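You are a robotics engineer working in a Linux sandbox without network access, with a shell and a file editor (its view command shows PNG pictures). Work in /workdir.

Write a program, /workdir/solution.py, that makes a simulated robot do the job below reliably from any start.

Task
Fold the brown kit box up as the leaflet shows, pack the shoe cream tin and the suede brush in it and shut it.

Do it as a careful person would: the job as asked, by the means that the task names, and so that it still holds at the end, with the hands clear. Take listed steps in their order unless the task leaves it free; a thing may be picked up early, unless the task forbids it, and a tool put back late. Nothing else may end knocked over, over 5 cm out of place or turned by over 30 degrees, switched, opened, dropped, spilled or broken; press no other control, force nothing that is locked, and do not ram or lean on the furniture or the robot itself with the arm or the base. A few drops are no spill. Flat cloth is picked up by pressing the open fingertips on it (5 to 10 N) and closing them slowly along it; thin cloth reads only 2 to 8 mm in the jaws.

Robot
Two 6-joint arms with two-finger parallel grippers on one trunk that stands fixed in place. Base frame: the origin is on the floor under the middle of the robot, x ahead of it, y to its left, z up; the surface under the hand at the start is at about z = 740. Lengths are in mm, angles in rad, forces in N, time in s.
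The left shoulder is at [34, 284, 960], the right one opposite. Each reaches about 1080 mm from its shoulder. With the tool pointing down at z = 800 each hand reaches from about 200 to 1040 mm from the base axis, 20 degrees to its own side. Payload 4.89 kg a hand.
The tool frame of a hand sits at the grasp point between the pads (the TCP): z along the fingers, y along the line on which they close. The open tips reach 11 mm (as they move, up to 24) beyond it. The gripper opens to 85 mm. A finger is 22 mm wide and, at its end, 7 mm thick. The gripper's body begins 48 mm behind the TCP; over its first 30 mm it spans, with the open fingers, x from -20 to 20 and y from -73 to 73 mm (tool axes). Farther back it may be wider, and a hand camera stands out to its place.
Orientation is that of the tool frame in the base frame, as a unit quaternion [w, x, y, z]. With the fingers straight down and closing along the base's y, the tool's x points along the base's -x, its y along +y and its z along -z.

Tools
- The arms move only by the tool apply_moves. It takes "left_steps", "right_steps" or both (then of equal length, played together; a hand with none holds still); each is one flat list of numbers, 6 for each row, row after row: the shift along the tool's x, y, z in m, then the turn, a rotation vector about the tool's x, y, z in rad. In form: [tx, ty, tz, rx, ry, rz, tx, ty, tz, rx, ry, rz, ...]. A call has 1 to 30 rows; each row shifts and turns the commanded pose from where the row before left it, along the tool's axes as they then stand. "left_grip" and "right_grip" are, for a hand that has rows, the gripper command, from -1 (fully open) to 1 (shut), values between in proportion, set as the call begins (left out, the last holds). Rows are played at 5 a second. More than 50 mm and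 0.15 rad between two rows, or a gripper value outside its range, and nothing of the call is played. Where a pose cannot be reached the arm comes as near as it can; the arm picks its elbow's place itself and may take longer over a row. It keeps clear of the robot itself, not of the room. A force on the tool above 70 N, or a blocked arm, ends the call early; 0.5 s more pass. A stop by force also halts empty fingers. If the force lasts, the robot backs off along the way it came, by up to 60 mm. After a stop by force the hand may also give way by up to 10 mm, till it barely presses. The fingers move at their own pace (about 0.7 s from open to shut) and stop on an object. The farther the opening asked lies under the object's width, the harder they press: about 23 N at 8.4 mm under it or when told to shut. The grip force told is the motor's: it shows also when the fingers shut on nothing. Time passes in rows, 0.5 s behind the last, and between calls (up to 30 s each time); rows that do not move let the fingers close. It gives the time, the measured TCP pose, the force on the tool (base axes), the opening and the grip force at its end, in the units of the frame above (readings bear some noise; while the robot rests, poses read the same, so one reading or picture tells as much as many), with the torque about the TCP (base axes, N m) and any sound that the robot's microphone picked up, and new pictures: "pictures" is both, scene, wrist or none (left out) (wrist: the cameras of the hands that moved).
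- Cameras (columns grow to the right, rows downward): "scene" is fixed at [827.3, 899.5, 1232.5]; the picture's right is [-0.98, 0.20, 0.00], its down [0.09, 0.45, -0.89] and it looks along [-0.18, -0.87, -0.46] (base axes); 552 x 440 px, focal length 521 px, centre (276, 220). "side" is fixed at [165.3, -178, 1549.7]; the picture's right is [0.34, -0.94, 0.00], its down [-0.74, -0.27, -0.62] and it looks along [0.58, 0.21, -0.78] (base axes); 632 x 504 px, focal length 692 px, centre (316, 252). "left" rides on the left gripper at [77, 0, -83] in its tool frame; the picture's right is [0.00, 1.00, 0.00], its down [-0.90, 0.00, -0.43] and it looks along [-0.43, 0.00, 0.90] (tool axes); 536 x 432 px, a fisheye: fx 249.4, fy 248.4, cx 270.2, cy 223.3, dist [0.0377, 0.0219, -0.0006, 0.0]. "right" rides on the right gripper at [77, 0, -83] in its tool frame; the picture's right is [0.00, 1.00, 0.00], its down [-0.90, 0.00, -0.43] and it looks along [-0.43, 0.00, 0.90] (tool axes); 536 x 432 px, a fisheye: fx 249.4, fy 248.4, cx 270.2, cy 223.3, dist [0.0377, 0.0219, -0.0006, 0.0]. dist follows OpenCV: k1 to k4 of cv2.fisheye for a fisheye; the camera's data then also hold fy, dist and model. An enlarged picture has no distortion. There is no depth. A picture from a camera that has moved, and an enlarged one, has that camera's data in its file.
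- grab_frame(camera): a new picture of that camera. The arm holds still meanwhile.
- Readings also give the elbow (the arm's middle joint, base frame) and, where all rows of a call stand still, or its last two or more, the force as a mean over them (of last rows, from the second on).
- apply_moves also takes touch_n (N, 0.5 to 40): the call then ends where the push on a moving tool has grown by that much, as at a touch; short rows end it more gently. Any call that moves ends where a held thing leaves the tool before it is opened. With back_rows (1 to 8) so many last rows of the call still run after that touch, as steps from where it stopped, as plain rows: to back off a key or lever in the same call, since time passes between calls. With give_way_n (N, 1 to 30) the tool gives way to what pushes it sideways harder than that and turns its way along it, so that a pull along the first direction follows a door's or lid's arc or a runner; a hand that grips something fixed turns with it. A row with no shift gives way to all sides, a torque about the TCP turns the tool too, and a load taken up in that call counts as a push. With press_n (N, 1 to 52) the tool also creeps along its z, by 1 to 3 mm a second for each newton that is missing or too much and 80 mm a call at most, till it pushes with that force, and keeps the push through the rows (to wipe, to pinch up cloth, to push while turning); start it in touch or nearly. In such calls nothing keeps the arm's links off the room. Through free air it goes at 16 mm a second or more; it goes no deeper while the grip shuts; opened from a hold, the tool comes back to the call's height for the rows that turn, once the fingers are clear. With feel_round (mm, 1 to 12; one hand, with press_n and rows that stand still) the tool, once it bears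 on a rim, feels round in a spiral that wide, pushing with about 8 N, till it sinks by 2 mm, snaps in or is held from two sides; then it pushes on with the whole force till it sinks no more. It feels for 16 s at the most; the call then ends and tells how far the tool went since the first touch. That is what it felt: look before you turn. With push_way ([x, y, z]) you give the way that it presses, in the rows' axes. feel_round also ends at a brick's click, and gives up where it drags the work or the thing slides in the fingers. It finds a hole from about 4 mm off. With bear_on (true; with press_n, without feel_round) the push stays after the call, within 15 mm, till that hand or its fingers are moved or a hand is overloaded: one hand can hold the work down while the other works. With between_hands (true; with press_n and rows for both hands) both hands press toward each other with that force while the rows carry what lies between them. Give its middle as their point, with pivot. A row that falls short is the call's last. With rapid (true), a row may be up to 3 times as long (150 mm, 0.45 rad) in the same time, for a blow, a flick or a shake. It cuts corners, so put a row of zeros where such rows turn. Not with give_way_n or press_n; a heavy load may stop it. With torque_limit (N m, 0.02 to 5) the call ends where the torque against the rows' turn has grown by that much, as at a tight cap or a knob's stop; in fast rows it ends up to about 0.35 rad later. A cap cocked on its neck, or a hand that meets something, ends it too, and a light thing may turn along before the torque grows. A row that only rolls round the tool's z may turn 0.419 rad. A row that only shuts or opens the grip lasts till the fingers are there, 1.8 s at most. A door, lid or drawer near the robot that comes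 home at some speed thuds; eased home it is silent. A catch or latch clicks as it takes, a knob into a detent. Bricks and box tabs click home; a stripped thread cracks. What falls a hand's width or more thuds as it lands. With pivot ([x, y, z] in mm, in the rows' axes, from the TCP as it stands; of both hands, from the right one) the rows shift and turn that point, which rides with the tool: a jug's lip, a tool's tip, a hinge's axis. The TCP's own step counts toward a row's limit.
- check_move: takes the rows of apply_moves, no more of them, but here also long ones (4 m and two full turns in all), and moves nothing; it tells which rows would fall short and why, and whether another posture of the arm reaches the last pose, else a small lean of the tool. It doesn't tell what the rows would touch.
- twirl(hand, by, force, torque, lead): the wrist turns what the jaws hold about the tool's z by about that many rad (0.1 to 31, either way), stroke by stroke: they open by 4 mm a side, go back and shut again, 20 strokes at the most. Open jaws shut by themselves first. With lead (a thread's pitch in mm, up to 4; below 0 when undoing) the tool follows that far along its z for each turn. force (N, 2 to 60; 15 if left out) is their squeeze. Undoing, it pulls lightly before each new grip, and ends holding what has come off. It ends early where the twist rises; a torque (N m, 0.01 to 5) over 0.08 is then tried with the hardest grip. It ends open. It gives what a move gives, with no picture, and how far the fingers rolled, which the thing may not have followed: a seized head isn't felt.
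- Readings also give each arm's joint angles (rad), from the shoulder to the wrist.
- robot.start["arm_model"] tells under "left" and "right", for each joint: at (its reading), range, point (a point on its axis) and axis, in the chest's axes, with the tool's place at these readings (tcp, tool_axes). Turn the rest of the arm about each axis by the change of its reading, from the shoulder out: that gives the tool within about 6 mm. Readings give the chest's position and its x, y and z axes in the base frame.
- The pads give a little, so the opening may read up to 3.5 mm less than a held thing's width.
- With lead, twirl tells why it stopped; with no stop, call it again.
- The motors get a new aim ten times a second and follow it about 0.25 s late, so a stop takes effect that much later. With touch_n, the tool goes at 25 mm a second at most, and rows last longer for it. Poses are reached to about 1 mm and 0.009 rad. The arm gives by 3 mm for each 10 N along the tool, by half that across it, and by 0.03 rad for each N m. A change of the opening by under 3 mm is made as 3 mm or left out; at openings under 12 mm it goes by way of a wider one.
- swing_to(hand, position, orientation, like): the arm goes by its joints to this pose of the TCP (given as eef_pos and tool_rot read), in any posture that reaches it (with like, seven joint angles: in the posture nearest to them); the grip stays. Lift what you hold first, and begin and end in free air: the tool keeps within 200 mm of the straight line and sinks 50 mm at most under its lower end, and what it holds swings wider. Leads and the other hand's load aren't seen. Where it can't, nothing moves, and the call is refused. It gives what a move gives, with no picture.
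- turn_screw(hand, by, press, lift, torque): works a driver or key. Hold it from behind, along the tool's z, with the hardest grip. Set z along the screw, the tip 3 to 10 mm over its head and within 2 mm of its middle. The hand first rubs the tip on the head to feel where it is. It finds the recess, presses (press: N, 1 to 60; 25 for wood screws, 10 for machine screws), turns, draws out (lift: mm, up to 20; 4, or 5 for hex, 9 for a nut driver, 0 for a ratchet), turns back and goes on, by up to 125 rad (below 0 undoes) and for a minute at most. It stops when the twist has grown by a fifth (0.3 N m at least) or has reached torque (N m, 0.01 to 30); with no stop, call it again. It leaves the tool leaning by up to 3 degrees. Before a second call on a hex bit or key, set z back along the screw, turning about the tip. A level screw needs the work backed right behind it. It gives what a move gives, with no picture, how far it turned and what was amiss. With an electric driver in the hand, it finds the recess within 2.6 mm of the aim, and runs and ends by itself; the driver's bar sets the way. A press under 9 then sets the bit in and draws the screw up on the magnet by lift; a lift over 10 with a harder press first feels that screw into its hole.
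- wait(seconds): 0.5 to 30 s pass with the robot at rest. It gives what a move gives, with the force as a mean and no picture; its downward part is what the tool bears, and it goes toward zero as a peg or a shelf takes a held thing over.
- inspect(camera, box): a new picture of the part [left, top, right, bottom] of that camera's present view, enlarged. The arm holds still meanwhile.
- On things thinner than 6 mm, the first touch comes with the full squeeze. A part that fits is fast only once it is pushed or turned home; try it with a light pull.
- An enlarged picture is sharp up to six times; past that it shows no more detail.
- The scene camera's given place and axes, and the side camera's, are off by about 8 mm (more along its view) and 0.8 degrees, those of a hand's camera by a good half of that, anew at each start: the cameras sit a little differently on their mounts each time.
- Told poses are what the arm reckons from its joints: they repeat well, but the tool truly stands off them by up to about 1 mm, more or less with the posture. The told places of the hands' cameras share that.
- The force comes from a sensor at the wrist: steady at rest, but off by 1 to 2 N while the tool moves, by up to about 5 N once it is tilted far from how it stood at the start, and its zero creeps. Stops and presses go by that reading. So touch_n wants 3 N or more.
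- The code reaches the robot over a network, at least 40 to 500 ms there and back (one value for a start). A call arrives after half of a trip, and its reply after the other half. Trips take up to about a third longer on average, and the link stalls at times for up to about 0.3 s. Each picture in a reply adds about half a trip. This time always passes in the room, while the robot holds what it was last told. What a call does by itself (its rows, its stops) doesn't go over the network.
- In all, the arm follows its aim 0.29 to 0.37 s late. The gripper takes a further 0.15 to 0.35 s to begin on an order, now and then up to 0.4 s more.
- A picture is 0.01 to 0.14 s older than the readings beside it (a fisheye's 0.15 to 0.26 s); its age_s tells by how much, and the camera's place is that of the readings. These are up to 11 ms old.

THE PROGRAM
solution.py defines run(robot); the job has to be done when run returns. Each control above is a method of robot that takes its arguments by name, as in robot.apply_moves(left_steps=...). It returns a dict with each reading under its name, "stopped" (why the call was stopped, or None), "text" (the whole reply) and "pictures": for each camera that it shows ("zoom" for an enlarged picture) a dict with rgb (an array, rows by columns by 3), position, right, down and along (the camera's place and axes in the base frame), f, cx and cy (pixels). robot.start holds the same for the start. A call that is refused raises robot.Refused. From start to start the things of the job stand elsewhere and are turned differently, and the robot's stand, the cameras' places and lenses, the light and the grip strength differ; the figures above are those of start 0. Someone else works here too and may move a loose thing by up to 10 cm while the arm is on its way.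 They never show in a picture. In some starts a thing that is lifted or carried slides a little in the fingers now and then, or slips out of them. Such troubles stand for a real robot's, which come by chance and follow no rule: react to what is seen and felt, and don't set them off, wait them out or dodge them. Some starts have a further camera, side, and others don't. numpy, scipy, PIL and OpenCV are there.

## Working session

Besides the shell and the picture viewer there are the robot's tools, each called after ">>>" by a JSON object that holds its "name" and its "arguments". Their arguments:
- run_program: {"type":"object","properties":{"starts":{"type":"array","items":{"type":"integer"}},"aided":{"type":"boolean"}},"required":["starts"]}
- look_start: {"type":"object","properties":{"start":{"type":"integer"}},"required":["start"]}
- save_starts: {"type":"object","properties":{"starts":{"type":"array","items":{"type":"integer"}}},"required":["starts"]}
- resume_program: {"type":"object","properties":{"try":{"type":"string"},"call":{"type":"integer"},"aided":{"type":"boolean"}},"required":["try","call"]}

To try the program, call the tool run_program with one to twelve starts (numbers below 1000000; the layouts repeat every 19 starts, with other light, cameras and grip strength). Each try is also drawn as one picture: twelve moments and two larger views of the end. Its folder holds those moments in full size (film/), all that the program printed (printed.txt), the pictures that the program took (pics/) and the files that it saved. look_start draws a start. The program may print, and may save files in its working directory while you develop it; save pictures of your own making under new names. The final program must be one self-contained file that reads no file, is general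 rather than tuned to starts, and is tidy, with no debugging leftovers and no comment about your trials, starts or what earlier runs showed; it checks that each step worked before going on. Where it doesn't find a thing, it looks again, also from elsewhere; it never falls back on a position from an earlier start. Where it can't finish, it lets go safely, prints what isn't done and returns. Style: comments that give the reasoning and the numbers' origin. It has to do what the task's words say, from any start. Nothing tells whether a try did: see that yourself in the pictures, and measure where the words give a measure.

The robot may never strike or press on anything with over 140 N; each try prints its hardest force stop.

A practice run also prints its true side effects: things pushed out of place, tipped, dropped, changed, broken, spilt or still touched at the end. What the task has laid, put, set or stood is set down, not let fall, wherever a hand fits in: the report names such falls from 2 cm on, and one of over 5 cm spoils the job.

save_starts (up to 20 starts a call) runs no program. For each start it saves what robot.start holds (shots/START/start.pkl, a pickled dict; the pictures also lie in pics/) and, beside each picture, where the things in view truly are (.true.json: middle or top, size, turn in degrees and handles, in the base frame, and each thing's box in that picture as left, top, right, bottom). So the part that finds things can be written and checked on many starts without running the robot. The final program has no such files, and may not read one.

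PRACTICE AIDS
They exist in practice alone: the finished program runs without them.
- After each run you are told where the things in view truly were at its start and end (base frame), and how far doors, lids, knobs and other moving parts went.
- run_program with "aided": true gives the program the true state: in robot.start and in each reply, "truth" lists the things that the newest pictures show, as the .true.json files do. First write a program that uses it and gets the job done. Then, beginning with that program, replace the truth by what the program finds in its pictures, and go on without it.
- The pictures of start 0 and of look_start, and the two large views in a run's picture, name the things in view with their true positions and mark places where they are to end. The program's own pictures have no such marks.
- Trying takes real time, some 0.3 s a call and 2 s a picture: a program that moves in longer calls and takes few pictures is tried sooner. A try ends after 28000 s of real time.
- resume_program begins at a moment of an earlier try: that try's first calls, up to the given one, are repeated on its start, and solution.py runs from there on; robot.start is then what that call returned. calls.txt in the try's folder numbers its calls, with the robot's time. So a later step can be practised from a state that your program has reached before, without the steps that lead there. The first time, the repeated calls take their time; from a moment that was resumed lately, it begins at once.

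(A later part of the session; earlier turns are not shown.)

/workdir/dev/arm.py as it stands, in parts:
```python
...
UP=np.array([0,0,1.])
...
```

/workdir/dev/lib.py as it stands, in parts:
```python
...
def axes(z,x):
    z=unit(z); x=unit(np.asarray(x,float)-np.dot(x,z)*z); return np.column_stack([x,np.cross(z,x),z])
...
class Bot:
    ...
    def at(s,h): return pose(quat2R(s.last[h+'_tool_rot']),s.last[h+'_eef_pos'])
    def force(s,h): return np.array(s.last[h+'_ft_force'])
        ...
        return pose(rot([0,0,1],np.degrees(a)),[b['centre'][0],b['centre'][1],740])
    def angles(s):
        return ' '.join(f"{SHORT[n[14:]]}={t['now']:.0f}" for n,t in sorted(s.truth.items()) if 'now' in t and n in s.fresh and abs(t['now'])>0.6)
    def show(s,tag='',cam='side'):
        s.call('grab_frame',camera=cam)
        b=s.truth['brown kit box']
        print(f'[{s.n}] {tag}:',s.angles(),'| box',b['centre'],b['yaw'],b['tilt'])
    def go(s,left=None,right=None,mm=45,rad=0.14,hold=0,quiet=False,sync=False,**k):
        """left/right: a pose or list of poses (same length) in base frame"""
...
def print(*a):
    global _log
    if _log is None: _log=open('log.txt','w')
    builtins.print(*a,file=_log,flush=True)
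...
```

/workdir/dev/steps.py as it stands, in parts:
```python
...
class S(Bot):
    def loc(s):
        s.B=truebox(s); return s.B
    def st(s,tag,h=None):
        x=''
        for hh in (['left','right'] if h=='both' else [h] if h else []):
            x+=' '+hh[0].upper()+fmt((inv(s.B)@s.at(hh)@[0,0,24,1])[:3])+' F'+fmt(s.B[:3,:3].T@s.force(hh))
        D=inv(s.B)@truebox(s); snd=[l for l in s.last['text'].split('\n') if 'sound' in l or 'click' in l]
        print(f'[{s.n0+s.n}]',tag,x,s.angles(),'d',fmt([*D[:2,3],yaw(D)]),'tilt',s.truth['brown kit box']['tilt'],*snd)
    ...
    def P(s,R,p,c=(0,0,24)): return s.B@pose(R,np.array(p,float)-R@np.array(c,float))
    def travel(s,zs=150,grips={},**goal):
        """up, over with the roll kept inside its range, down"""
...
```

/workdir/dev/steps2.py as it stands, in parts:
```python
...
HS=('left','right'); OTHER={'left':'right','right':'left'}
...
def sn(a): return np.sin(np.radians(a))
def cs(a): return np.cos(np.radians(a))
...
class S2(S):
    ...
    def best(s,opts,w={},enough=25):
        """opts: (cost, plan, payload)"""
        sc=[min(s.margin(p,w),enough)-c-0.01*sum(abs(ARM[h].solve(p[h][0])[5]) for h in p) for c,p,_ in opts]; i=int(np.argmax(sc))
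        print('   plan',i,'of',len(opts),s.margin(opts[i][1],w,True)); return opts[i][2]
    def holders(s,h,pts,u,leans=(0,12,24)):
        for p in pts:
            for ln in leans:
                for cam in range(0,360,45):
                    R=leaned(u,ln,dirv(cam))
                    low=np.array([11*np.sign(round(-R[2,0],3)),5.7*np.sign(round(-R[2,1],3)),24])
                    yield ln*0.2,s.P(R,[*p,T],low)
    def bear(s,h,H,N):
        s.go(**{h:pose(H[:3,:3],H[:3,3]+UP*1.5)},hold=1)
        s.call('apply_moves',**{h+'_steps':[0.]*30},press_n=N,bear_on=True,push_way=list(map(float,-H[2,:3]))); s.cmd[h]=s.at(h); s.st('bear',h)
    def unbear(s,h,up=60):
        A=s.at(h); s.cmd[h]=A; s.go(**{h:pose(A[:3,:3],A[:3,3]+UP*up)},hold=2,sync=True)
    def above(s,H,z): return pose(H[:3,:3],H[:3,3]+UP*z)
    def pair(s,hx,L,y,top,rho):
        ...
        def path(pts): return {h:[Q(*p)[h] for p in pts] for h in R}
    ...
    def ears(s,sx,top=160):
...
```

```bash
cd /workdir; cat runs/015*/log.txt
```

```text
   pair ('right leaf', 8)
[4] squeeze  L(-157.9,14.8,0.2) F(-7.6,0.3,2.4) R(158.8,15.4,-0.5) F(7.6,0.0,-0.1)  d (0.3,0.4,0.2) tilt 0
[5] pass1  L(-148.7,14.7,28.7) F(-15.6,-0.7,4.6) R(150.4,15.8,29.3) F(15.0,-2.2,4.8) LS=34 RS=36 d (1.6,0.4,0.2) tilt 0
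[6] off  L(-164.8,15.0,0.6) F(0.4,-0.0,0.0) R(165.0,15.4,-0.1) F(0.2,-0.1,-0.1) LS=13 RS=14 d (0.2,0.6,-0.0) tilt 0
[7] pass2  L(-146.8,15.0,20.8) F(-10.1,0.7,1.8) R(147.6,15.4,22.1) F(9.7,-1.2,2.6) LS=38 RS=42 d (0.8,1.0,0.2) tilt 0
[8] over  L(-82.1,15.8,28.6) F(-5.5,0.5,4.6) R(82.0,16.0,26.0) F(2.9,0.0,2.7) LBE=-5 LFE=-5 LS=139 RS=134 d (-3.5,1.6,0.0) tilt 0
[9] rest  L(-141.6,14.8,90.1) F(0.0,-0.3,-0.3) R(140.7,15.4,88.7) F(0.4,-0.3,-0.3) LBE=-1 LFE=-1 LS=75 RS=72 d (-3.6,1.1,-0.3) tilt 0
[10] : LBE=-1 LFE=-1 LS=75 RS=72 | box [619.0, 92.0, 741.0] -55.0 0
   plan 13 of 48 ('gap', 27)
[13] bear  L(-43.1,4.0,4.1) F(-3.2,-3.7,24.3) LBE=-1 LFE=-1 LS=75 RS=72 d (0.0,0.0,-0.0) tilt 0
[15] eartop  R(74.0,-47.5,11.8) F(-0.9,-0.5,-0.5) LBE=-1 LFE=-1 LS=75 RFE=160 RS=68 d (-1.6,2.3,0.1) tilt 0
[16] earrest  R(69.9,-104.1,75.3) F(-0.2,-0.5,-0.6) LBE=-1 LFE=-1 LS=75 RFE=86 RS=61 d (-1.2,2.1,0.1) tilt 0
[18] eartop  R(73.8,47.7,12.8) F(-0.5,0.1,0.4) LBE=-1 LFE=-1 LS=75 RBE=160 RFE=86 RS=68 d (-1.1,2.0,-0.0) tilt 0
[19] earrest  R(70.8,104.2,75.5) F(-0.3,-0.3,-0.5) LBE=-1 LFE=-1 LS=75 RBE=86 RFE=86 RS=64 d (-0.9,1.8,0.0) tilt 0
   plan 14 of 48 ('gap', 34)
[23] bear  R(49.1,-0.1,1.9) F(-1.3,-7.6,25.5) LBE=-1 LFE=-1 LS=75 RBE=86 RFE=86 RS=64 d (0.0,0.0,0.0) tilt 0
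[25] eartop  L(-73.7,-47.7,13.1) F(0.9,-0.6,0.2) LBE=-1 LFE=162 LS=72 RBE=86 RFE=86 RS=64 d (2.5,2.9,0.4) tilt 0
[26] earrest  L(-69.6,-105.0,76.2) F(-0.3,0.4,0.1) LBE=-1 LFE=88 LS=63 RBE=86 RFE=86 RS=64 d (2.5,2.9,0.4) tilt 0
[28] eartop  L(-73.4,46.4,12.9) F(0.7,0.6,0.5) LBE=164 LFE=88 LS=72 RBE=86 RFE=86 RS=64 d (2.4,2.7,0.4) tilt 0
[29] earrest  L(-69.6,103.5,76.1) F(0.2,0.3,-0.5) LBE=88 LFE=88 LS=66 RBE=86 RFE=86 RS=64 d (2.4,2.7,0.4) tilt 0
[31] : LBE=88 LFE=88 LS=66 RBE=86 RFE=86 RS=64 | box [624.0, 93.0, 741.0] -55.0 0
```

```bash
cd /workdir
cat >> dev/steps2.py <<'E'
    def front(s):
        s.loc(); opts=[]; L=104.1; W=56
        def Q(R,r,z): return s.P(R,(0,-81.7-r-11,z))
        def K(R,y,z): return s.P(R,(0,y-W/2,z),(0,0,tiplen(W)))
        for w in HS:
            hh=OTHER[w]
            for c1 in(Y,-Y):
                for c2 in(X,-X):
                    R1,R2=axes(-UP,c1),axes(-UP,c2); Wp=[Q(R1,L+8,0),Q(R1,60,80),K(R2,-180,40),K(R2,-40,55),K(R2,-50,17)]
                    for c,H in s.holders(hh,[(0,50)],Y): opts.append((c,{w:Wp,hh:[H]},(w,hh,R1,R2,H)))
        w,hh,R1,R2,H=s.best(opts,dict(left=W,right=W))
        s.travel(grips={w:1,hh:1},**{w:Q(R1,L+8,30),hh:s.above(H,20)}); s.bear(hh,H,35); s.loc()
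        s.go(**{w:Q(R1,L+8,3)},hold=2,sync=True); s.go(**{w:Q(R1,L+8,-1.5)},mm=3,hold=2); dz=s.at(w)[2,3]-764+.3
        s.go(**{w:[Q(R1,L+8,dz),Q(R1,L+2,dz),Q(R1,L-4,dz)]},mm=3,hold=2); s.st('squeeze',w)
        s.go(**{w:[Q(R1,L*cs(a)+1.35*sn(a)-ov,dz+L*sn(a)) for a,ov in((2,4),(10,4),(20,4),(30,3),(40,2),(50,1))]},mm=7,hold=2); s.st('pass1',w)
        s.go(**{w:[Q(R1,L*cs(a)+2,L*sn(a)) for a in(40,30,20)]+[Q(R1,L+10,L*sn(20))]},mm=15,hold=1); s.st('off',w)
        s.travel(zs=70,grips={w:gripfor(W)},**{w:K(R2,-81.7-L-20,25)}); s.st('open',w); print(s.last[w+'_gripper_width'])
        s.go(**{w:[K(R2,-81.7-L*cs(a)-14,L*sn(a)-14) for a in(25,40,55,70,85)]},mm=10,hold=1); s.st('up',w)
        for f in(0,15,30,50,70,90,110,130,145):
            cy,cz=-81.7+6.6*f/180,57-4.7*f/180; y,z=cy+36*sn(f)-1.35*cs(f),cz+36*cs(f)+1.35*sn(f)
            y-=np.interp(f,(0,45,90),(12.7,5.7,3)) if f<=90 else 0
            s.go(**{w:K(R2,y,z)},mm=8,hold=1); s.st(f'roll {f}',w)
        s.go(**{w:K(R2,-78.4+W/2,18)},mm=8,hold=1); s.st('down',w); s.show()
        for ww in(40,25,15,0):
            s.go(**{w:s.cmd[w]},hold=3,**{w+'_grip':gripfor(ww)}); s.st(f'close {s.last[w+"_gripper_width"]}',w)
        s.go(**{w:s.cmd[w]},hold=3,**{w+'_grip':gripfor(35)}); s.st('opened',w)
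        s.go(**{w:s.above(s.cmd[w],90)},hold=1); s.unbear(hh,100); s.show()
def tiplen(w): return 24-0.92*(56.9-np.sqrt(57.15**2-(w/2-5)**2))
def gripfor(w): return 1-w/42.5
E
cat > solution.py <<'E'
import sys; sys.path.insert(0,'/workdir/dev')
from steps2 import *
def run(robot):
    s=S2(robot); s.n0=31
    s.truth.setdefault('leaflet',dict(centre=[843,-138,873],yaw=-138))
    s.front()
E
```

```text
(no output)
```

>>> {"name": "resume_program", "arguments": {"try": "015_start6", "call": 31, "aided": true}}

```text
start 6: the program ran to its end; ended at 166 s after 29 calls; force stops 0; side effects: none; picture: runs/016_start6/film.png
truly, at the start (base frame, mm): brown kit box middle [620.0, 88.0, 741.0], turned -55.0 degrees; shoe cream tin middle [395.0, -33.0, 750.0], turned -147.0 degrees; brown kit box inside top [622.0, 89.0, 743.0], turned -55.0 degrees; suede brush middle [420.0, -164.0, 752.0], turned -61.0 degrees; brown kit box left lid wing middle [730.0, 302.0, 741.0], turned to 0.0 degrees (shut 90.0, open 0.0); brown kit box left back ear middle [638.0, 250.0, 741.0], turned to 0.0 degrees (shut 90.0, open 0.0); brown kit box lid middle [792.0, 209.0, 741.0], turned to 0.0 degrees (shut 90.0, open 0.0); brown kit box lid flap middle [872.0, 265.0, 741.0], turned to 0.0 degrees (shut 90.0, open 0.0); brown kit box back wall middle [708.0, 150.0, 741.0], turned to -0.0 degrees (shut 90.0, open 0.0); brown kit box left side middle [550.0, 188.0, 741.0], turned to 0.0 degrees (shut 90.0, open 0.0); brown kit box right front ear middle [603.0, -73.0, 741.0], turned to -0.0 degrees (shut 90.0, open 0.0); brown kit box right lid wing middle [859.0, 119.0, 741.0], turned to 0.0 degrees (shut 90.0, open 0.0); leaflet middle [843.0, -138.0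, 873.0], turned -138.0 degrees; brown kit box right back ear middle [778.0, 50.0, 741.0], turned to 0.0 degrees (shut 90.0, open 0.0); brown kit box inner wall middle [486.0, -6.0, 741.0], turned to -0.0 degrees (shut 90.0, open 0.0); brown kit box wall top middle [509.0, 10.0, 741.0], turned to -0.0 degrees (shut 90.0, open 0.0)
truly, at the end (base frame, mm): brown kit box middle [627.0, 94.0, 741.0], turned -55.0 degrees; shoe cream tin middle [395.0, -33.0, 750.0], turned -147.0 degrees; brown kit box inside top [629.0, 95.0, 743.0], turned -55.0 degrees; suede brush middle [420.0, -164.0, 752.0], turned -61.0 degrees; brown kit box left back ear middle [646.0, 205.0, 776.0], turned to 88.3 degrees (shut 90.0, open 0.0); brown kit box left front ear middle [516.0, 115.0, 777.0], turned to 87.7 degrees (shut 90.0, open 0.0); brown kit box right back ear middle [740.0, 72.0, 777.0], turned to 86.1 degrees (shut 90.0, open 0.0); brown kit box right front ear middle [607.0, -19.0, 777.0], turned to 86.0 degrees (shut 90.0, open 0.0); brown kit box back wall middle [715.0, 155.0, 742.0], turned to 0.1 degrees (shut 90.0, open 0.0); brown kit box front wall middle [539.0, 33.0, 742.0], turned to 1.0 degrees (shut 90.0, open 0.0); brown kit box wall top middle [515.0, 16.0, 742.0], turned to -0.9 degrees (shut 90.0, open 0.0); brown kit box left side middle [566.0, 182.0, 765.0], turned to 66.0 degrees (shut 90.0, open 0.0); brown kit box right side middle [688.0, 5.0, 765.0], turned to 64.4 degrees (shut 90.0, open 0.0); brown kit box inner wall middle [492.0, 0.0, 742.0], turned to -1.0 degrees (shut 90.0, open 0.0); brown kit box lid middle [799.0, 213.0, 742.0], turned to -0.2 degrees (shut 90.0, open 0.0); brown kit box left lid wing middle [739.0, 306.0, 742.0],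 turned to 0.1 degrees (shut 90.0, open 0.0)
truly, parts that move: brown kit box left lid wing turns from 90 (shut) to 0 (open) degrees: 0 at the start, 0 to 0.1 on the way, 0.1 at the end; brown kit box left back ear turns from 90 (shut) to 0 (open) degrees: 0 at the start, -5.1 to 163.9 on the way, 88.3 at the end; brown kit box lid turns from 90 (shut) to 0 (open) degrees: 0 at the start, -0.2 to 0 on the way, -0.2 at the end; brown kit box lid flap turns from 90 (shut) to 0 (open) degrees: 0 at the start, 0 to 0 on the way, 0 at the end; brown kit box back wall turns from 90 (shut) to 0 (open) degrees: -0 at the start, -0 to 0.2 on the way, 0.1 at the end; brown kit box left side turns from 90 (shut) to 0 (open) degrees: 0 at the start, 0 to 138.7 on the way, 66 at the end; brown kit box right front ear turns from 90 (shut) to 0 (open) degrees: -0 at the start, -0 to 159.9 on the way, 86 at the end; brown kit box right lid wing turns from 90 (shut) to 0 (open) degrees: 0 at the start, 0 to 0 on the way, 0 at the end
```

```bash
cd /workdir; cat runs/016*/log.txt | sed 's/LBE=[0-9]* //; s/RBE=[0-9]* //'
```

```text
   plan 165 of 192 ('gap', 31)
[34] bear  L(-4.3,38.7,5.8) F(-7.5,-7.7,34.1) LFE=88 LS=66 RFE=86 RS=64 d (0.1,0.2,-0.1) tilt 0
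[37] squeeze  R(0.1,-197.5,-0.7) F(0.9,-12.7,2.3) LFE=88 LS=66 RFE=86 RS=64 d (0.4,2.4,-0.4) tilt 0
[38] pass1  R(0.1,-159.5,79.2) F(-0.3,0.1,-0.4) FW=1 IW=-1 LFE=88 LS=66 RFE=86 RS=64 WT=-1 d (1.0,3.2,-0.4) tilt 0
[39] off  R(0.5,-206.4,35.5) F(-0.0,0.3,0.0) FW=1 IW=-1 LFE=88 LS=66 RFE=86 RS=64 WT=-1 d (1.0,3.2,-0.4) tilt 0
[40] open  R(0.3,-233.8,20.5) F(-0.0,-0.4,0.2) FW=1 IW=-1 LFE=88 LS=66 RFE=86 RS=64 WT=-1 d (1.0,3.2,-0.4) tilt 0
56.2
[41] up  R(0.0,-132.9,85.1) F(-0.3,-0.3,0.0) FW=1 IW=-1 LFE=88 LS=66 RFE=86 RS=64 WT=-1 d (1.0,3.2,-0.4) tilt 0
[42] roll 0  R(-0.1,-123.7,88.3) F(-0.0,-0.4,0.3) FW=1 IW=-1 LFE=88 LS=66 RFE=86 RS=64 WT=-1 d (1.0,3.2,-0.4) tilt 0
[43] roll 15  R(0.5,-111.8,87.3) F(-0.0,-0.6,-0.1) FW=1 IW=-1 LFE=88 LS=66 RFE=86 RS=64 WT=-1 d (1.0,3.2,-0.4) tilt 0
[44] roll 30  R(0.1,-100.5,83.6) F(-0.3,-0.4,0.4) FW=1 IW=-1 LFE=88 LS=66 RFE=86 RS=64 WT=-1 d (1.2,3.1,-0.5) tilt 0
[45] roll 50  R(0.4,-86.9,75.4) F(-0.4,-0.4,0.2) FW=1 IW=-1 LFE=88 LS=66 RFE=86 RS=64 WT=-1 d (1.2,3.1,-0.5) tilt 0
[46] roll 70  R(0.3,-78.2,64.4) F(-0.0,-0.2,0.0) FW=1 IW=-1 LFE=88 LS=66 RFE=86 RS=64 WT=-1 d (1.3,3.0,-0.4) tilt 0
[47] roll 90  R(0.2,-73.0,52.0) F(-0.2,0.1,0.6) FW=1 IW=-1 LFE=88 LS=66 RFE=86 RS=64 WT=-1 d (1.3,3.0,-0.4) tilt 0
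[48] roll 110  R(0.4,-71.4,38.9) F(-0.1,-0.1,0.1) FW=1 IW=-1 LFE=88 LS=66 RFE=86 RS=64 WT=-1 d (1.3,3.0,-0.4) tilt 0
[49] roll 130  R(0.9,-76.8,27.2) F(-0.1,-0.1,0.5) FW=1 IW=-1 LFE=88 LS=66 RFE=86 RS=64 WT=-1 d (1.3,3.0,-0.4) tilt 0
[50] roll 145  R(-0.1,-82.4,20.4) F(-0.6,-0.2,0.1) FW=1 IW=-1 LFE=88 LS=66 RFE=86 RS=64 WT=-1 d (1.3,3.0,-0.4) tilt 0
[51] down  R(1.0,-78.9,13.3) F(-0.2,0.1,-0.2) FW=1 IW=-1 LFE=88 LS=66 RFE=86 RS=64 WT=-1 d (1.3,3.0,-0.4) tilt 0
[21] : FW=1 IW=-1 LFE=88 LS=66 RFE=86 RS=64 WT=-1 | box [627.0, 94.0, 741.0] -55.0 0
[53] close 40.0  R(0.8,-78.4,13.0) F(-0.3,-0.2,0.1) FW=1 IW=-1 LFE=88 LS=66 RFE=86 RS=64 WT=-1 d (1.3,3.0,-0.4) tilt 0
[54] close 25.2  R(0.6,-78.8,13.5) F(0.1,-0.2,0.0) FW=1 IW=-1 LFE=88 LS=66 RFE=86 RS=64 WT=-1 d (1.3,3.0,-0.4) tilt 0
[55] close 15.1  R(1.0,-78.5,12.9) F(0.0,-0.3,0.0) FW=1 IW=-1 LFE=88 LS=66 RFE=86 RS=64 WT=-1 d (1.3,3.0,-0.4) tilt 0
[56] close 0.0  R(0.9,-78.9,13.3) F(-0.1,-0.4,-0.1) FW=1 IW=-1 LFE=88 LS=66 RFE=86 RS=64 WT=-1 d (1.3,3.0,-0.4) tilt 0
[57] opened  R(0.6,-78.6,13.2) F(0.1,-0.2,0.4) FW=1 IW=-1 LFE=88 LS=66 RFE=86 RS=64 WT=-1 d (1.3,3.0,-0.4) tilt 0
[29] : FW=1 IW=-1 LFE=88 LS=66 RFE=86 RS=64 WT=-1 | box [627.0, 94.0, 741.0] -55.0 0
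```

```bash
cd /workdir; sed -i "s/    def angles(s):/    hide=()\n    def angles(s):/; s/if 'now' in t and n in s.fresh and abs(t\['now'\])>0.6)/if 'now' in t and n in s.fresh and abs(t['now'])>0.6 and SHORT[n[14:]] not in s.hide)/" dev/lib.py
cat > solution.py <<'E'
import sys; sys.path.insert(0,'/workdir/dev')
from steps2 import *
def run(robot):
    s=S2(robot); s.n0=34; s.hide=('LBE','RBE','LFE','RFE','LS','RS'); s.show(); s.loc()
    w='right'; L=104.1; R1=s.B[:3,:3].T@s.at(w)[:3,:3]; R1=axes(-UP,Y*np.sign(R1[1,0])); print(R1[:,0])
    def Q(R,r,z): return s.P(R,(0,-81.7-r-11,z))
    s.go(**{w:Q(R1,L+8,3)},hold=2,sync=True); s.go(**{w:Q(R1,L+8,-1.5)},mm=3,hold=2); dz=s.at(w)[2,3]-764+.3; s.st('table','both')
    s.go(**{w:[Q(R1,L+8,dz),Q(R1,L+2,dz)]},mm=3,hold=2); s.st('near',w)
    for a,ov in((0,1),(0,2.5),(0,4),(1,4),(2,4),(4,4),(6,4),(9,4),(12,4),(16,4),(20,4),(30,3)):
        s.go(**{w:Q(R1,L*cs(a)+1.35*sn(a)-ov,dz+L*sn(a))},mm=7,hold=2); s.st(f'{a} {ov}',w)
E
```

```text
(no output)
```

>>> {"name": "resume_program", "arguments": {"try": "016_start6", "call": 34, "aided": true}}

```text
start 6: the program ran to its end; ended at 135 s after 16 calls; force stops 0; side effects: kit box is still touched; kit box inner is still touched; picture: runs/017_start6/film.png
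truly, at the start (base frame, mm): brown kit box middle [620.0, 88.0, 741.0], turned -55.0 degrees; shoe cream tin middle [395.0, -33.0, 750.0], turned -147.0 degrees; brown kit box inside top [622.0, 89.0, 743.0], turned -55.0 degrees; suede brush middle [420.0, -164.0, 752.0], turned -61.0 degrees; brown kit box left lid wing middle [730.0, 302.0, 741.0], turned to 0.0 degrees (shut 90.0, open 0.0); brown kit box left back ear middle [638.0, 250.0, 741.0], turned to 0.0 degrees (shut 90.0, open 0.0); brown kit box lid middle [792.0, 209.0, 741.0], turned to 0.0 degrees (shut 90.0, open 0.0); brown kit box lid flap middle [872.0, 265.0, 741.0], turned to 0.0 degrees (shut 90.0, open 0.0); brown kit box back wall middle [708.0, 150.0, 741.0], turned to -0.0 degrees (shut 90.0, open 0.0); brown kit box left side middle [550.0, 188.0, 741.0], turned to 0.0 degrees (shut 90.0, open 0.0); brown kit box right front ear middle [603.0, -73.0, 741.0], turned to -0.0 degrees (shut 90.0, open 0.0); brown kit box right lid wing middle [859.0, 119.0, 741.0], turned to 0.0 degrees (shut 90.0, open 0.0); leaflet middle [843.0, -138.0, 873.0], turned -138.0 degrees; brown kit box right back ear middle [778.0, 50.0, 741.0], turned to 0.0 degrees (shut 90.0, open 0.0); brown kit box inner wall middle [486.0, -6.0, 741.0], turned to -0.0 degrees (shut 90.0, open 0.0); brown kit box wall top middle [509.0, 10.0, 741.0], turned to -0.0 degrees (shut 90.0, open 0.0)
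truly, at the end (base frame, mm): brown kit box middle [628.0, 94.0, 741.0], turned -55.0 degrees; shoe cream tin middle [395.0, -33.0, 750.0], turned -147.0 degrees; brown kit box inside top [629.0, 95.0, 743.0], turned -55.0 degrees; suede brush middle [420.0, -164.0, 752.0], turned -61.0 degrees; brown kit box inner wall middle [500.0, 7.0, 778.0], turned to 9.8 degrees (shut 90.0, open 0.0); brown kit box back wall middle [716.0, 155.0, 741.0], turned to 0.2 degrees (shut 90.0, open 0.0); brown kit box wall top middle [518.0, 19.0, 760.0], turned to 11.0 degrees (shut 90.0, open 0.0); brown kit box left back ear middle [647.0, 206.0, 776.0], turned to 88.3 degrees (shut 90.0, open 0.0); brown kit box right back ear middle [740.0, 72.0, 777.0], turned to 86.1 degrees (shut 90.0, open 0.0); brown kit box front wall middle [540.0, 34.0, 750.0], turned to 19.1 degrees (shut 90.0, open 0.0); brown kit box left side middle [567.0, 183.0, 765.0], turned to 66.0 degrees (shut 90.0, open 0.0); brown kit box right side middle [689.0, 6.0, 765.0], turned to 64.4 degrees (shut 90.0, open 0.0); brown kit box right front ear middle [608.0, -18.0, 777.0], turned to 86.0 degrees (shut 90.0, open 0.0); brown kit box left front ear middle [517.0, 116.0, 777.0], turned to 87.8 degrees (shut 90.0, open 0.0); brown kit box lid middle [800.0, 213.0, 742.0], turned to -0.1 degrees (shut 90.0, open 0.0); brown kit box left lid wing middle [740.0, 307.0, 742.0], turned to 0.1 degrees (shut 90.0, open 0.0)
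truly, parts that move: brown kit box left lid wing turns from 90 (shut) to 0 (open) degrees: 0 at the start, 0 to 0.1 on the way, 0.1 at the end; brown kit box left back ear turns from 90 (shut) to 0 (open) degrees: 0 at the start, 0 to 88.3 on the way, 88.3 at the end; brown kit box lid turns from 90 (shut) to 0 (open) degrees: 0 at the start, -0.1 to 0 on the way, -0.1 at the end; brown kit box lid flap turns from 90 (shut) to 0 (open) degrees: 0 at the start, 0 to 0 on the way, 0 at the end; brown kit box back wall turns from 90 (shut) to 0 (open) degrees: -0 at the start, -0 to 0.2 on the way, 0.2 at the end; brown kit box left side turns from 90 (shut) to 0 (open) degrees: 0 at the start, 0 to 66 on the way, 66 at the end; brown kit box right front ear turns from 90 (shut) to 0 (open) degrees: -0 at the start, -0 to 86.1 on the way, 86 at the end; brown kit box right lid wing turns from 90 (shut) to 0 (open) degrees: 0 at the start, 0 to 0 on the way, 0 at the end
```

```bash
cd /workdir; cat runs/017*/log.txt; sed -n 30,40p runs/016*/calls.txt | cut -c1-150
```

```text
[1] :  | box [624.0, 93.0, 741.0] -55.0 0
[ 0. -1.  0.]
[37] table  L(-4.3,39.0,5.7) F(-6.5,-7.0,33.9) R(0.1,-205.1,-0.9) F(0.0,0.4,2.5)  d (0.1,0.2,-0.1) tilt 0
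[38] near  R(0.3,-200.0,-0.4) F(-0.3,-2.9,0.1)  d (0.1,0.2,-0.1) tilt 0
[39] 0 1  R(0.3,-198.5,-0.8) F(0.6,-8.5,0.5)  d (0.4,1.2,-0.4) tilt 0
[40] 0 2.5  R(0.2,-197.8,-0.5) F(0.3,-10.2,1.5)  d (0.8,2.1,-0.4) tilt 0
[41] 0 4  R(0.1,-197.3,-0.4) F(0.5,-11.8,2.0)  d (0.8,2.9,-0.6) tilt 0
[42] 1 4  R(-0.1,-196.6,-0.3) F(0.2,-11.2,0.4)  d (0.9,3.3,-0.5) tilt 0
[43] 2 4  R(-0.0,-196.5,2.1) F(0.2,-10.7,0.3) FW=1 d (0.7,3.4,-0.4) tilt 0
[44] 4 4  R(-0.1,-196.1,5.3) F(0.8,-11.1,0.6) FW=2 IW=1 WT=1 d (0.9,3.8,-0.6) tilt 0
[45] 6 4  R(-0.0,-195.7,9.0) F(-1.2,-8.7,0.3) FW=3 IW=2 WT=2 d (0.9,3.8,-0.6) tilt 0
[46] 9 4  R(-0.1,-194.8,14.8) F(0.5,-9.0,0.2) FW=5 IW=3 WT=4 d (1.0,3.9,-0.6) tilt 0
[47] 12 4  R(-0.0,-193.7,20.4) F(0.6,-8.5,0.3) FW=6 IW=5 WT=6 d (1.0,3.9,-0.6) tilt 0
[48] 16 4  R(-0.0,-191.7,27.6) F(0.5,-7.8,0.9) FW=8 IW=7 WT=8 d (1.0,3.9,-0.6) tilt 0
[49] 20 4  R(-0.1,-189.1,34.9) F(0.1,-6.8,0.7) FW=11 IW=8 WT=9 d (1.0,3.9,-0.6) tilt 0
[50] 30 3  R(0.1,-181.5,51.1) F(0.2,-4.9,0.3) FW=19 IW=10 WT=11 d (1.0,3.9,-0.6) tilt 0
30 96.6 s apply_moves
31 97.0 s grab_frame
32 102.8 s apply_moves
33 104.4 s apply_moves
34 106.6 s apply_moves
35 108.5 s apply_moves
36 110.5 s apply_moves
37 113.1 s apply_moves
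38 117.8 s apply_moves
39 120.6 s apply_moves
40 125.2 s apply_moves
```

```bash
cd /workdir; cat > solution.py <<'E'
import sys; sys.path.insert(0,'/workdir/dev')
from steps2 import *
def run(robot):
    s=S2(robot); s.n0=34; s.hide=('LBE','RBE','LFE','RFE','LS','RS'); s.show(); s.loc()
    w='right'; L=104.1; R1=axes(-UP,-Y)
    def Q(R,r,z): return s.P(R,(0,-81.7-r-11,z))
    s.go(**{w:Q(R1,L+8,3)},hold=2,sync=True); s.go(**{w:Q(R1,L+8,-1.5)},mm=3,hold=2); dz=s.at(w)[2,3]-764+.3; s.st('table','both')
    for mm,ov,z0 in((7,2,0),(4,2,0),(2,2,0),(10,2,0),(7,0.5,0),(4,.5,0),(7,2,1),(4,2,1),(7,2,-1),(4,2,-1)):
        s.loc()
        s.go(**{w:[Q(R1,L+8,dz+z0),Q(R1,L+2,dz+z0),Q(R1,L-ov,dz+z0)]},mm=3,hold=2); s.st(f'-- {mm} {ov} {z0}',w)
        s.go(**{w:[Q(R1,L*cs(a)+1.35*sn(a)-ov,dz+z0+L*sn(a)) for a in (11,)]},mm=mm,hold=2); s.st('up',w)
        s.go(**{w:[Q(R1,L+8,20),Q(R1,L+8,3)]},mm=15,hold=1)
E
```

```text
(no output)
```

>>> {"name": "resume_program", "arguments": {"try": "016_start6", "call": 34, "aided": true}}

```text
start 6: the program ran to its end; ended at 182 s after 33 calls; force stops 0; side effects: kit box is still touched; picture: runs/018_start6/film.png
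truly, at the start (base frame, mm): brown kit box middle [620.0, 88.0, 741.0], turned -55.0 degrees; shoe cream tin middle [395.0, -33.0, 750.0], turned -147.0 degrees; brown kit box inside top [622.0, 89.0, 743.0], turned -55.0 degrees; suede brush middle [420.0, -164.0, 752.0], turned -61.0 degrees; brown kit box left lid wing middle [730.0, 302.0, 741.0], turned to 0.0 degrees (shut 90.0, open 0.0); brown kit box left back ear middle [638.0, 250.0, 741.0], turned to 0.0 degrees (shut 90.0, open 0.0); brown kit box lid middle [792.0, 209.0, 741.0], turned to 0.0 degrees (shut 90.0, open 0.0); brown kit box lid flap middle [872.0, 265.0, 741.0], turned to 0.0 degrees (shut 90.0, open 0.0); brown kit box back wall middle [708.0, 150.0, 741.0], turned to -0.0 degrees (shut 90.0, open 0.0); brown kit box left side middle [550.0, 188.0, 741.0], turned to 0.0 degrees (shut 90.0, open 0.0); brown kit box right front ear middle [603.0, -73.0, 741.0], turned to -0.0 degrees (shut 90.0, open 0.0); brown kit box right lid wing middle [859.0, 119.0, 741.0], turned to 0.0 degrees (shut 90.0, open 0.0); leaflet middle [843.0, -138.0, 873.0], turned -138.0 degrees; brown kit box right back ear middle [778.0, 50.0, 741.0], turned to 0.0 degrees (shut 90.0, open 0.0); brown kit box inner wall middle [486.0, -6.0, 741.0], turned to -0.0 degrees (shut 90.0, open 0.0); brown kit box wall top middle [509.0, 10.0, 741.0], turned to -0.0 degrees (shut 90.0, open 0.0)
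truly, at the end (base frame, mm): brown kit box middle [629.0, 95.0, 741.0], turned -56.0 degrees; shoe cream tin middle [395.0, -33.0, 750.0], turned -147.0 degrees; brown kit box inside top [631.0, 96.0, 743.0], turned -56.0 degrees; suede brush middle [420.0, -164.0, 752.0], turned -61.0 degrees; brown kit box inner wall middle [493.0, 2.0, 742.0], turned to 0.5 degrees (shut 90.0, open 0.0); brown kit box back wall middle [718.0, 156.0, 742.0], turned to 0.3 degrees (shut 90.0, open 0.0); brown kit box wall top middle [517.0, 18.0, 742.0], turned to 0.4 degrees (shut 90.0, open 0.0); brown kit box left back ear middle [649.0, 206.0, 776.0], turned to 88.3 degrees (shut 90.0, open 0.0); brown kit box right back ear middle [742.0, 73.0, 777.0], turned to 86.1 degrees (shut 90.0, open 0.0); brown kit box front wall middle [541.0, 35.0, 741.0], turned to -0.0 degrees (shut 90.0, open 0.0); brown kit box left side middle [569.0, 184.0, 765.0], turned to 66.0 degrees (shut 90.0, open 0.0); brown kit box right side middle [690.0, 6.0, 765.0], turned to 64.4 degrees (shut 90.0, open 0.0); brown kit box left front ear middle [519.0, 117.0, 777.0], turned to 87.7 degrees (shut 90.0, open 0.0); brown kit box right front ear middle [609.0, -17.0, 777.0], turned to 86.0 degrees (shut 90.0, open 0.0); brown kit box lid middle [802.0, 213.0, 742.0], turned to -0.3 degrees (shut 90.0, open 0.0); brown kit box left lid wing middle [742.0, 307.0, 742.0], turned to 0.1 degrees (shut 90.0, open 0.0)
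truly, parts that move: brown kit box left lid wing turns from 90 (shut) to 0 (open) degrees: 0 at the start, 0 to 0.1 on the way, 0.1 at the end; brown kit box left back ear turns from 90 (shut) to 0 (open) degrees: 0 at the start, 0 to 88.3 on the way, 88.3 at the end; brown kit box lid turns from 90 (shut) to 0 (open) degrees: 0 at the start, -0.3 to 0 on the way, -0.3 at the end; brown kit box lid flap turns from 90 (shut) to 0 (open) degrees: 0 at the start, 0 to 0 on the way, 0 at the end; brown kit box back wall turns from 90 (shut) to 0 (open) degrees: -0 at the start, -0 to 0.3 on the way, 0.3 at the end; brown kit box left side turns from 90 (shut) to 0 (open) degrees: 0 at the start, 0 to 66 on the way, 66 at the end; brown kit box right front ear turns from 90 (shut) to 0 (open) degrees: -0 at the start, -0 to 86.1 on the way, 86 at the end; brown kit box right lid wing turns from 90 (shut) to 0 (open) degrees: 0 at the start, 0 to 0 on the way, 0 at the end
```

```bash
cd /workdir; cat runs/018*/log.txt
```

```text
[1] :  | box [624.0, 93.0, 741.0] -55.0 0
[37] table  L(-4.3,39.0,5.7) F(-6.6,-7.1,34.1) R(-0.9,-205.0,-0.8) F(0.2,0.6,1.6)  d (0.1,0.2,-0.1) tilt 0
[38] -- 7 2 0  R(-0.8,-198.5,-0.7) F(0.3,-10.7,2.1)  d (0.1,1.2,-0.2) tilt 0
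[39] up  R(-0.8,-195.9,18.7) F(-0.0,-7.5,0.4) FW=6 IW=4 WT=5 d (0.7,2.0,-0.2) tilt 0
[41] -- 4 2 0  R(-0.9,-199.4,-0.8) F(1.1,-14.0,2.6)  d (0.3,0.5,-0.2) tilt 0
[42] up  R(-0.7,-196.7,18.1) F(0.9,-9.1,0.1) FW=6 IW=5 WT=6 d (0.2,1.0,-0.0) tilt 0
[44] -- 2 2 0  R(-0.7,-199.7,-0.7) F(0.8,-15.2,3.2)  d (0.1,0.4,-0.1) tilt 0
[45] up  R(-0.8,-197.0,18.0) F(-0.8,-10.4,0.6) FW=5 IW=5 WT=6 d (0.4,0.9,0.1) tilt 0
[47] -- 10 2 0  R(-0.9,-199.7,-0.7) F(0.7,-15.8,3.9)  d (-0.2,0.1,-0.0) tilt 0
[48] up  R(-0.9,-197.1,18.0) F(0.5,-12.3,0.9) FW=4 IW=7 WT=7 d (0.1,0.4,-0.2) tilt 0
[50] -- 7 0.5 0  R(-0.8,-200.0,-0.9) F(1.2,-12.2,4.5)  d (0.2,-0.1,0.1) tilt 0
[51] up  R(-0.8,-198.1,17.7) F(1.3,-9.8,0.6) FW=5 IW=5 WT=6 d (0.0,0.0,-0.0) tilt 0
[53] -- 4 0.5 0  R(-0.4,-200.3,-0.8) F(0.7,-12.8,5.0)  d (0.0,0.0,-0.0) tilt 0
[54] up  R(-0.8,-198.2,17.7) F(0.5,-9.2,0.5) FW=5 IW=5 WT=5 d (0.0,0.0,-0.0) tilt 0
[56] -- 7 2 1  R(-0.8,-200.1,-0.6) F(0.8,-15.3,2.6)  d (0.1,0.2,-0.0) tilt 0
[57] up  R(-0.8,-197.1,18.9) F(1.3,-12.4,1.6) FW=3 IW=7 WT=8 d (-0.1,0.3,-0.1) tilt 0
[59] -- 4 2 1  R(-0.8,-199.9,-0.5) F(1.3,-15.4,3.4)  d (0.0,0.0,0.0) tilt 0
[60] up  R(-0.8,-197.3,19.0) F(-1.1,-11.0,0.7) FW=4 IW=6 WT=7 d (0.2,0.3,-0.1) tilt 0
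[62] -- 7 2 -1  R(-0.8,-200.0,-1.1) F(1.4,-16.8,6.2)  d (0.0,0.0,-0.0) tilt 0
[63] up  R(-0.9,-197.7,16.7) F(1.3,-13.4,1.3) FW=3 IW=6 WT=7 d (0.1,0.2,-0.1) tilt 0
[65] -- 4 2 -1  R(-1.1,-200.2,-0.8) F(1.6,-16.9,6.8)  d (0.0,0.0,-0.0) tilt 0
[66] up  R(-1.2,-197.6,16.7) F(-0.2,-13.1,1.3) FW=3 IW=7 WT=7 d (0.1,0.2,0.1) tilt 0
```

```bash
cd /workdir; python3 - <<'E'
s=open('dev/steps2.py').read()
a=s.index("        s.go(**{w:Q(R1,L+8,3)},hold=2,sync=True); s.go(**{w:Q(R1,L+8,-1.5)}"); b=s.index("        s.travel(zs=70,grips={w:gripfor(W)}")
s=s[:a]+'''        s.pry(w,lambda r,z:Q(R1,r,z),-Y,L,((12,(2,10,16,21),3),(9,(2,10,20,30,40,50,55),3))); s.loc()
'''+s[b:]
s=s.replace("    def front(s):",'''    def pry(s,w,Q,u,L,passes):
        s.go(**{w:Q(L+8,3)},hold=2,sync=True); s.go(**{w:Q(L+8,-1.5)},mm=3,hold=2); dz=s.at(w)[2,3]-764+.1
        r=L+3; push=lambda: s.force(w)@(s.B[:3,:3]@u)
        for N,arc,extra in passes:
            s.go(**{w:[Q(r+4,dz),Q(r,dz)]},mm=3,hold=2)
            for i in range(8):
                if push()>N-1.5: break
                r-=np.clip((N-push())/3.5,.7,3); s.go(**{w:Q(r,dz)},hold=2)
            s.st(f'seated {r-L:.1f}',w)
            A=lambda a,e:Q(r-L*(1-cs(a))+1.35*sn(a)-e,dz+L*sn(a))
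            s.go(**{w:[A(a,extra*min(1,a/20)) for a in arc]},mm=6,hold=2); s.st('pass',w)
            s.go(**{w:[A(a,extra*min(1,a/20)-2) for a in np.linspace(arc[-1],arc[-1]*.3,5)]+[Q(r+10,L*sn(arc[-1]*.3))]},mm=10,hold=1); s.st('off',w)
            r+=3
    def front(s):''')
open('dev/steps2.py','w').write(s)
E
cat > solution.py <<'E'
import sys; sys.path.insert(0,'/workdir/dev')
from steps2 import *
def run(robot):
    s=S2(robot); s.n0=31; s.hide=('LBE','RBE')
    s.truth.setdefault('leaflet',dict(centre=[843,-138,873],yaw=-138))
    s.front()
E
```

```text
(no output)
```

>>> {"name": "resume_program", "arguments": {"try": "015_start6", "call": 31, "aided": true}}

```text
start 6: the program ran to its end; ended at 202 s after 36 calls; force stops 0; side effects: none; picture: runs/019_start6/film.png
truly, at the start (base frame, mm): brown kit box middle [620.0, 88.0, 741.0], turned -55.0 degrees; shoe cream tin middle [395.0, -33.0, 750.0], turned -147.0 degrees; brown kit box inside top [622.0, 89.0, 743.0], turned -55.0 degrees; suede brush middle [420.0, -164.0, 752.0], turned -61.0 degrees; brown kit box left lid wing middle [730.0, 302.0, 741.0], turned to 0.0 degrees (shut 90.0, open 0.0); brown kit box left back ear middle [638.0, 250.0, 741.0], turned to 0.0 degrees (shut 90.0, open 0.0); brown kit box lid middle [792.0, 209.0, 741.0], turned to 0.0 degrees (shut 90.0, open 0.0); brown kit box lid flap middle [872.0, 265.0, 741.0], turned to 0.0 degrees (shut 90.0, open 0.0); brown kit box back wall middle [708.0, 150.0, 741.0], turned to -0.0 degrees (shut 90.0, open 0.0); brown kit box left side middle [550.0, 188.0, 741.0], turned to 0.0 degrees (shut 90.0, open 0.0); brown kit box right front ear middle [603.0, -73.0, 741.0], turned to -0.0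 degrees (shut 90.0, open 0.0); brown kit box right lid wing middle [859.0, 119.0, 741.0], turned to 0.0 degrees (shut 90.0, open 0.0); leaflet middle [843.0, -138.0, 873.0], turned -138.0 degrees; brown kit box right back ear middle [778.0, 50.0, 741.0], turned to 0.0 degrees (shut 90.0, open 0.0); brown kit box inner wall middle [486.0, -6.0, 741.0], turned to -0.0 degrees (shut 90.0, open 0.0); brown kit box wall top middle [509.0, 10.0, 741.0], turned to -0.0 degrees (shut 90.0, open 0.0)
truly, at the end (base frame, mm): brown kit box middle [626.0, 94.0, 741.0], turned -55.0 degrees; shoe cream tin middle [395.0, -33.0, 750.0], turned -147.0 degrees; brown kit box inside top [628.0, 95.0, 743.0], turned -55.0 degrees; suede brush middle [420.0, -164.0, 752.0], turned -61.0 degrees; brown kit box inner wall middle [555.0, 45.0, 813.0], turned to 1.2 degrees (shut 90.0, open 0.0); brown kit box wall top middle [542.0, 35.0, 790.0], turned to 60.8 degrees (shut 90.0, open 0.0); brown kit box front wall middle [550.0, 41.0, 764.0], turned to 62.9 degrees (shut 90.0, open 0.0); brown kit box left back ear middle [645.0, 206.0, 777.0], turned to 88.3 degrees (shut 90.0, open 0.0); brown kit box right back ear middle [740.0, 71.0, 777.0], turned to 86.0 degrees (shut 90.0, open 0.0); brown kit box left front ear middle [517.0, 117.0, 777.0], turned to 92.8 degrees (shut 90.0, open 0.0); brown kit box right front ear middle [610.0, -18.0, 778.0], turned to 92.8 degrees (shut 90.0, open 0.0); brown kit box back wall middle [715.0, 155.0, 742.0], turned to 0.1 degrees (shut 90.0, open 0.0); brown kit box left side middle [565.0, 183.0, 765.0], turned to 63.8 degrees (shut 90.0, open 0.0); brown kit box right side middle [688.0, 4.0, 764.0], turned to 61.8 degrees (shut 90.0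, open 0.0); brown kit box lid middle [799.0, 213.0, 742.0], turned to -0.2 degrees (shut 90.0, open 0.0); brown kit box left lid wing middle [738.0, 306.0, 742.0], turned to 0.1 degrees (shut 90.0, open 0.0)
truly, parts that move: brown kit box left lid wing turns from 90 (shut) to 0 (open) degrees: 0 at the start, 0 to 0.1 on the way, 0.1 at the end; brown kit box left back ear turns from 90 (shut) to 0 (open) degrees: 0 at the start, 0 to 88.3 on the way, 88.3 at the end; brown kit box lid turns from 90 (shut) to 0 (open) degrees: 0 at the start, -0.2 to 0 on the way, -0.2 at the end; brown kit box lid flap turns from 90 (shut) to 0 (open) degrees: 0 at the start, 0 to 0 on the way, 0 at the end; brown kit box back wall turns from 90 (shut) to 0 (open) degrees: -0 at the start, -0 to 0.3 on the way, 0.1 at the end; brown kit box left side turns from 90 (shut) to 0 (open) degrees: 0 at the start, 0 to 66 on the way, 63.8 at the end; brown kit box right front ear turns from 90 (shut) to 0 (open) degrees: -0 at the start, -0 to 156.7 on the way, 92.8 at the end; brown kit box right lid wing turns from 90 (shut) to 0 (open) degrees: 0 at the start, 0 to 0 on the way, 0 at the end
```

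```bash
cd /workdir; cat runs/019*/log.txt
```

```text
   plan 165 of 192 ('gap', 31)
[34] bear  L(-4.2,39.1,5.8) F(-7.7,-7.9,34.2) LFE=88 LS=66 RFE=86 RS=64 d (0.1,0.2,-0.1) tilt 0
[39] seated -1.0  R(0.2,-198.9,-0.7) F(0.6,-10.5,1.2) LFE=88 LS=66 RFE=86 RS=64 d (0.4,1.2,-0.4) tilt 0
[40] pass  R(-0.0,-188.6,36.8) F(-0.6,-9.9,2.0) FW=8 IW=13 LFE=88 LS=66 RFE=86 RS=64 WT=14 d (0.8,2.1,-0.4) tilt 0
[41] off  R(0.5,-204.8,11.0) F(-0.4,0.4,0.0) IW=1 LFE=88 LS=66 RFE=86 RS=64 WT=1 d (0.6,2.3,-0.3) tilt 0
[44] seated -1.4  R(0.1,-197.7,-0.7) F(0.6,-8.0,1.2) IW=1 LFE=88 LS=66 RFE=86 RS=64 WT=1 d (0.8,2.1,-0.4) tilt 0
[45] pass  R(0.5,-148.1,84.9) F(0.3,-3.6,1.3) FW=45 IW=11 LFE=88 LS=66 RFE=86 RS=64 WT=15 d (0.4,2.4,-0.4) tilt 0
[46] off  R(0.2,-204.7,29.6) F(0.0,0.4,0.3) FW=20 IW=1 LFE=88 LS=66 RFE=86 RS=64 WT=4 d (0.7,2.7,-0.6) tilt 0
[47] open  R(-0.1,-232.7,20.8) F(-0.2,0.1,-0.1) FW=20 IW=1 LFE=88 LS=66 RFE=86 RS=64 WT=4 d (0.0,0.0,0.0) tilt 0
56.2
[48] up  R(0.7,-133.4,85.5) F(0.2,-2.0,0.9) FW=76 IW=7 LFE=88 LS=66 RFE=86 RS=64 WT=11 d (0.2,-0.1,-0.1) tilt 0
[49] roll 0  R(0.2,-124.1,88.3) F(0.2,-1.5,-0.2) FW=83 IW=6 LFE=88 LS=66 RFE=86 RS=64 WT=9 d (0.2,-0.1,-0.1) tilt 0
[50] roll 15  R(0.3,-111.6,87.8) F(-1.1,-1.4,0.3) FW=90 IW=6 LFE=93 LS=66 RFE=93 RS=64 WT=9 d (0.3,-0.2,0.0) tilt 0
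[51] roll 30  R(0.4,-100.5,84.3) F(0.6,-1.9,1.4) FW=97 IW=6 LFE=106 LS=66 RFE=106 RS=64 WT=9 d (0.3,-0.2,0.0) tilt 0
[52] roll 50  R(0.1,-86.7,77.0) F(-0.4,-2.0,3.8) FW=101 IW=11 LFE=122 LS=65 RFE=119 RS=64 WT=16 d (0.3,-0.2,0.0) tilt 0
[53] roll 70  R(0.0,-77.8,66.8) F(-0.8,-0.8,4.8) FW=107 IW=13 LFE=143 LS=64 RFE=140 RS=62 WT=19 d (0.3,-0.2,0.0) tilt 0
[54] roll 90  R(-0.1,-72.5,54.9) F(-0.2,-0.3,6.8) FW=109 IW=12 LFE=149 LS=62 RFE=146 RS=61 WT=27 d (0.3,-0.2,0.0) tilt 0
[55] roll 110  R(-0.4,-70.6,40.8) F(0.4,-0.3,5.7) FW=110 IW=7 LFE=146 LS=60 RFE=144 RS=59 WT=32 d (0.3,-0.2,0.0) tilt 0
[56] roll 130  R(-0.2,-74.1,32.2) F(-1.1,3.8,10.3) FW=104 IW=11 LFE=136 LS=59 RFE=135 RS=58 WT=47 d (0.3,-0.2,0.0) tilt 0
[57] roll 145  R(-0.2,-80.5,25.4) F(-0.7,4.0,10.7) FW=92 IW=11 LFE=139 LS=61 RFE=138 RS=60 WT=69 d (0.3,-0.2,0.0) tilt 0
[58] down  R(-0.1,-75.9,19.1) F(-1.0,3.1,10.4) FW=94 IW=10 LFE=150 LS=66 RFE=150 RS=65 WT=74 d (0.3,-0.2,0.0) tilt 0
[28] : FW=94 IW=10 LFE=150 LS=66 RFE=150 RS=65 WT=74 | box [626.0, 94.0, 741.0] -55.0 0
[60] close 46.1  R(0.0,-77.7,15.7) F(-0.5,0.6,5.8) FW=83 IW=8 LFE=155 LS=66 RFE=154 RS=64 WT=97 d (0.3,-0.2,0.0) tilt 0
[61] close 35.3  R(0.1,-78.2,16.0) F(-0.9,0.5,5.9) FW=85 IW=5 LFE=158 LS=65 RFE=157 RS=64 WT=103 d (0.3,-0.2,0.0) tilt 0
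[62] close 35.3  R(0.1,-78.2,16.0) F(0.9,-0.8,6.3) FW=85 IW=5 LFE=158 LS=65 RFE=157 RS=64 WT=103 d (0.3,-0.2,0.0) tilt 0
[63] close 35.3  R(0.0,-78.1,16.0) F(0.7,-0.7,6.7) FW=85 IW=5 LFE=158 LS=65 RFE=157 RS=64 WT=103 d (0.3,-0.2,0.0) tilt 0
[64] opened  R(0.2,-77.0,19.1) F(-0.1,-0.7,5.3) FW=87 IW=4 LFE=155 LS=64 RFE=154 RS=62 WT=97 d (0.3,-0.2,0.0) tilt 0
[36] : FW=63 IW=1 LFE=93 LS=64 RFE=93 RS=62 WT=61 | box [626.0, 94.0, 741.0] -55.0 0
```

```bash
cd /workdir; ls runs/019*/pics runs/019*/film; cat dev/mont.py; python3 dev/mont.py tmp/a.png 2 1.3 runs/019*/pics/*_side.png runs/019*/film/1[01]*.png
```

```text
runs/019_start6/film:
00_97s.png
01_103s.png
02_109s.png
03_115s.png
04_123s.png
05_129s.png
06_147s.png
07_156s.png
08_166s.png
09_180s.png
10_194s.png
11_202s.png

runs/019_start6/pics:
047_side.json
047_side.png
084_side.json
084_side.png
094_side.json
094_side.png
#!/usr/bin/env python3
"""mont.py out cols scale files..."""
import sys,os
from PIL import Image, ImageDraw
out,cols,sc=sys.argv[1],int(sys.argv[2]),float(sys.argv[3]); fs=sys.argv[4:]
ims=[Image.open(f).convert('RGB') for f in fs]
ims=[i.resize((int(i.width*sc),int(i.height*sc)),Image.LANCZOS) for i in ims]
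w=max(i.width for i in ims); h=max(i.height for i in ims)
W=Image.new('RGB',(w*cols,h*((len(ims)+cols-1)//cols)))
for k,(i,f) in enumerate(zip(ims,fs)):
    ImageDraw.Draw(i).text((3,3),os.path.basename(f)[:-4],fill='red'); W.paste(i,(w*(k%cols),h*(k//cols)))
W.save(out)
```

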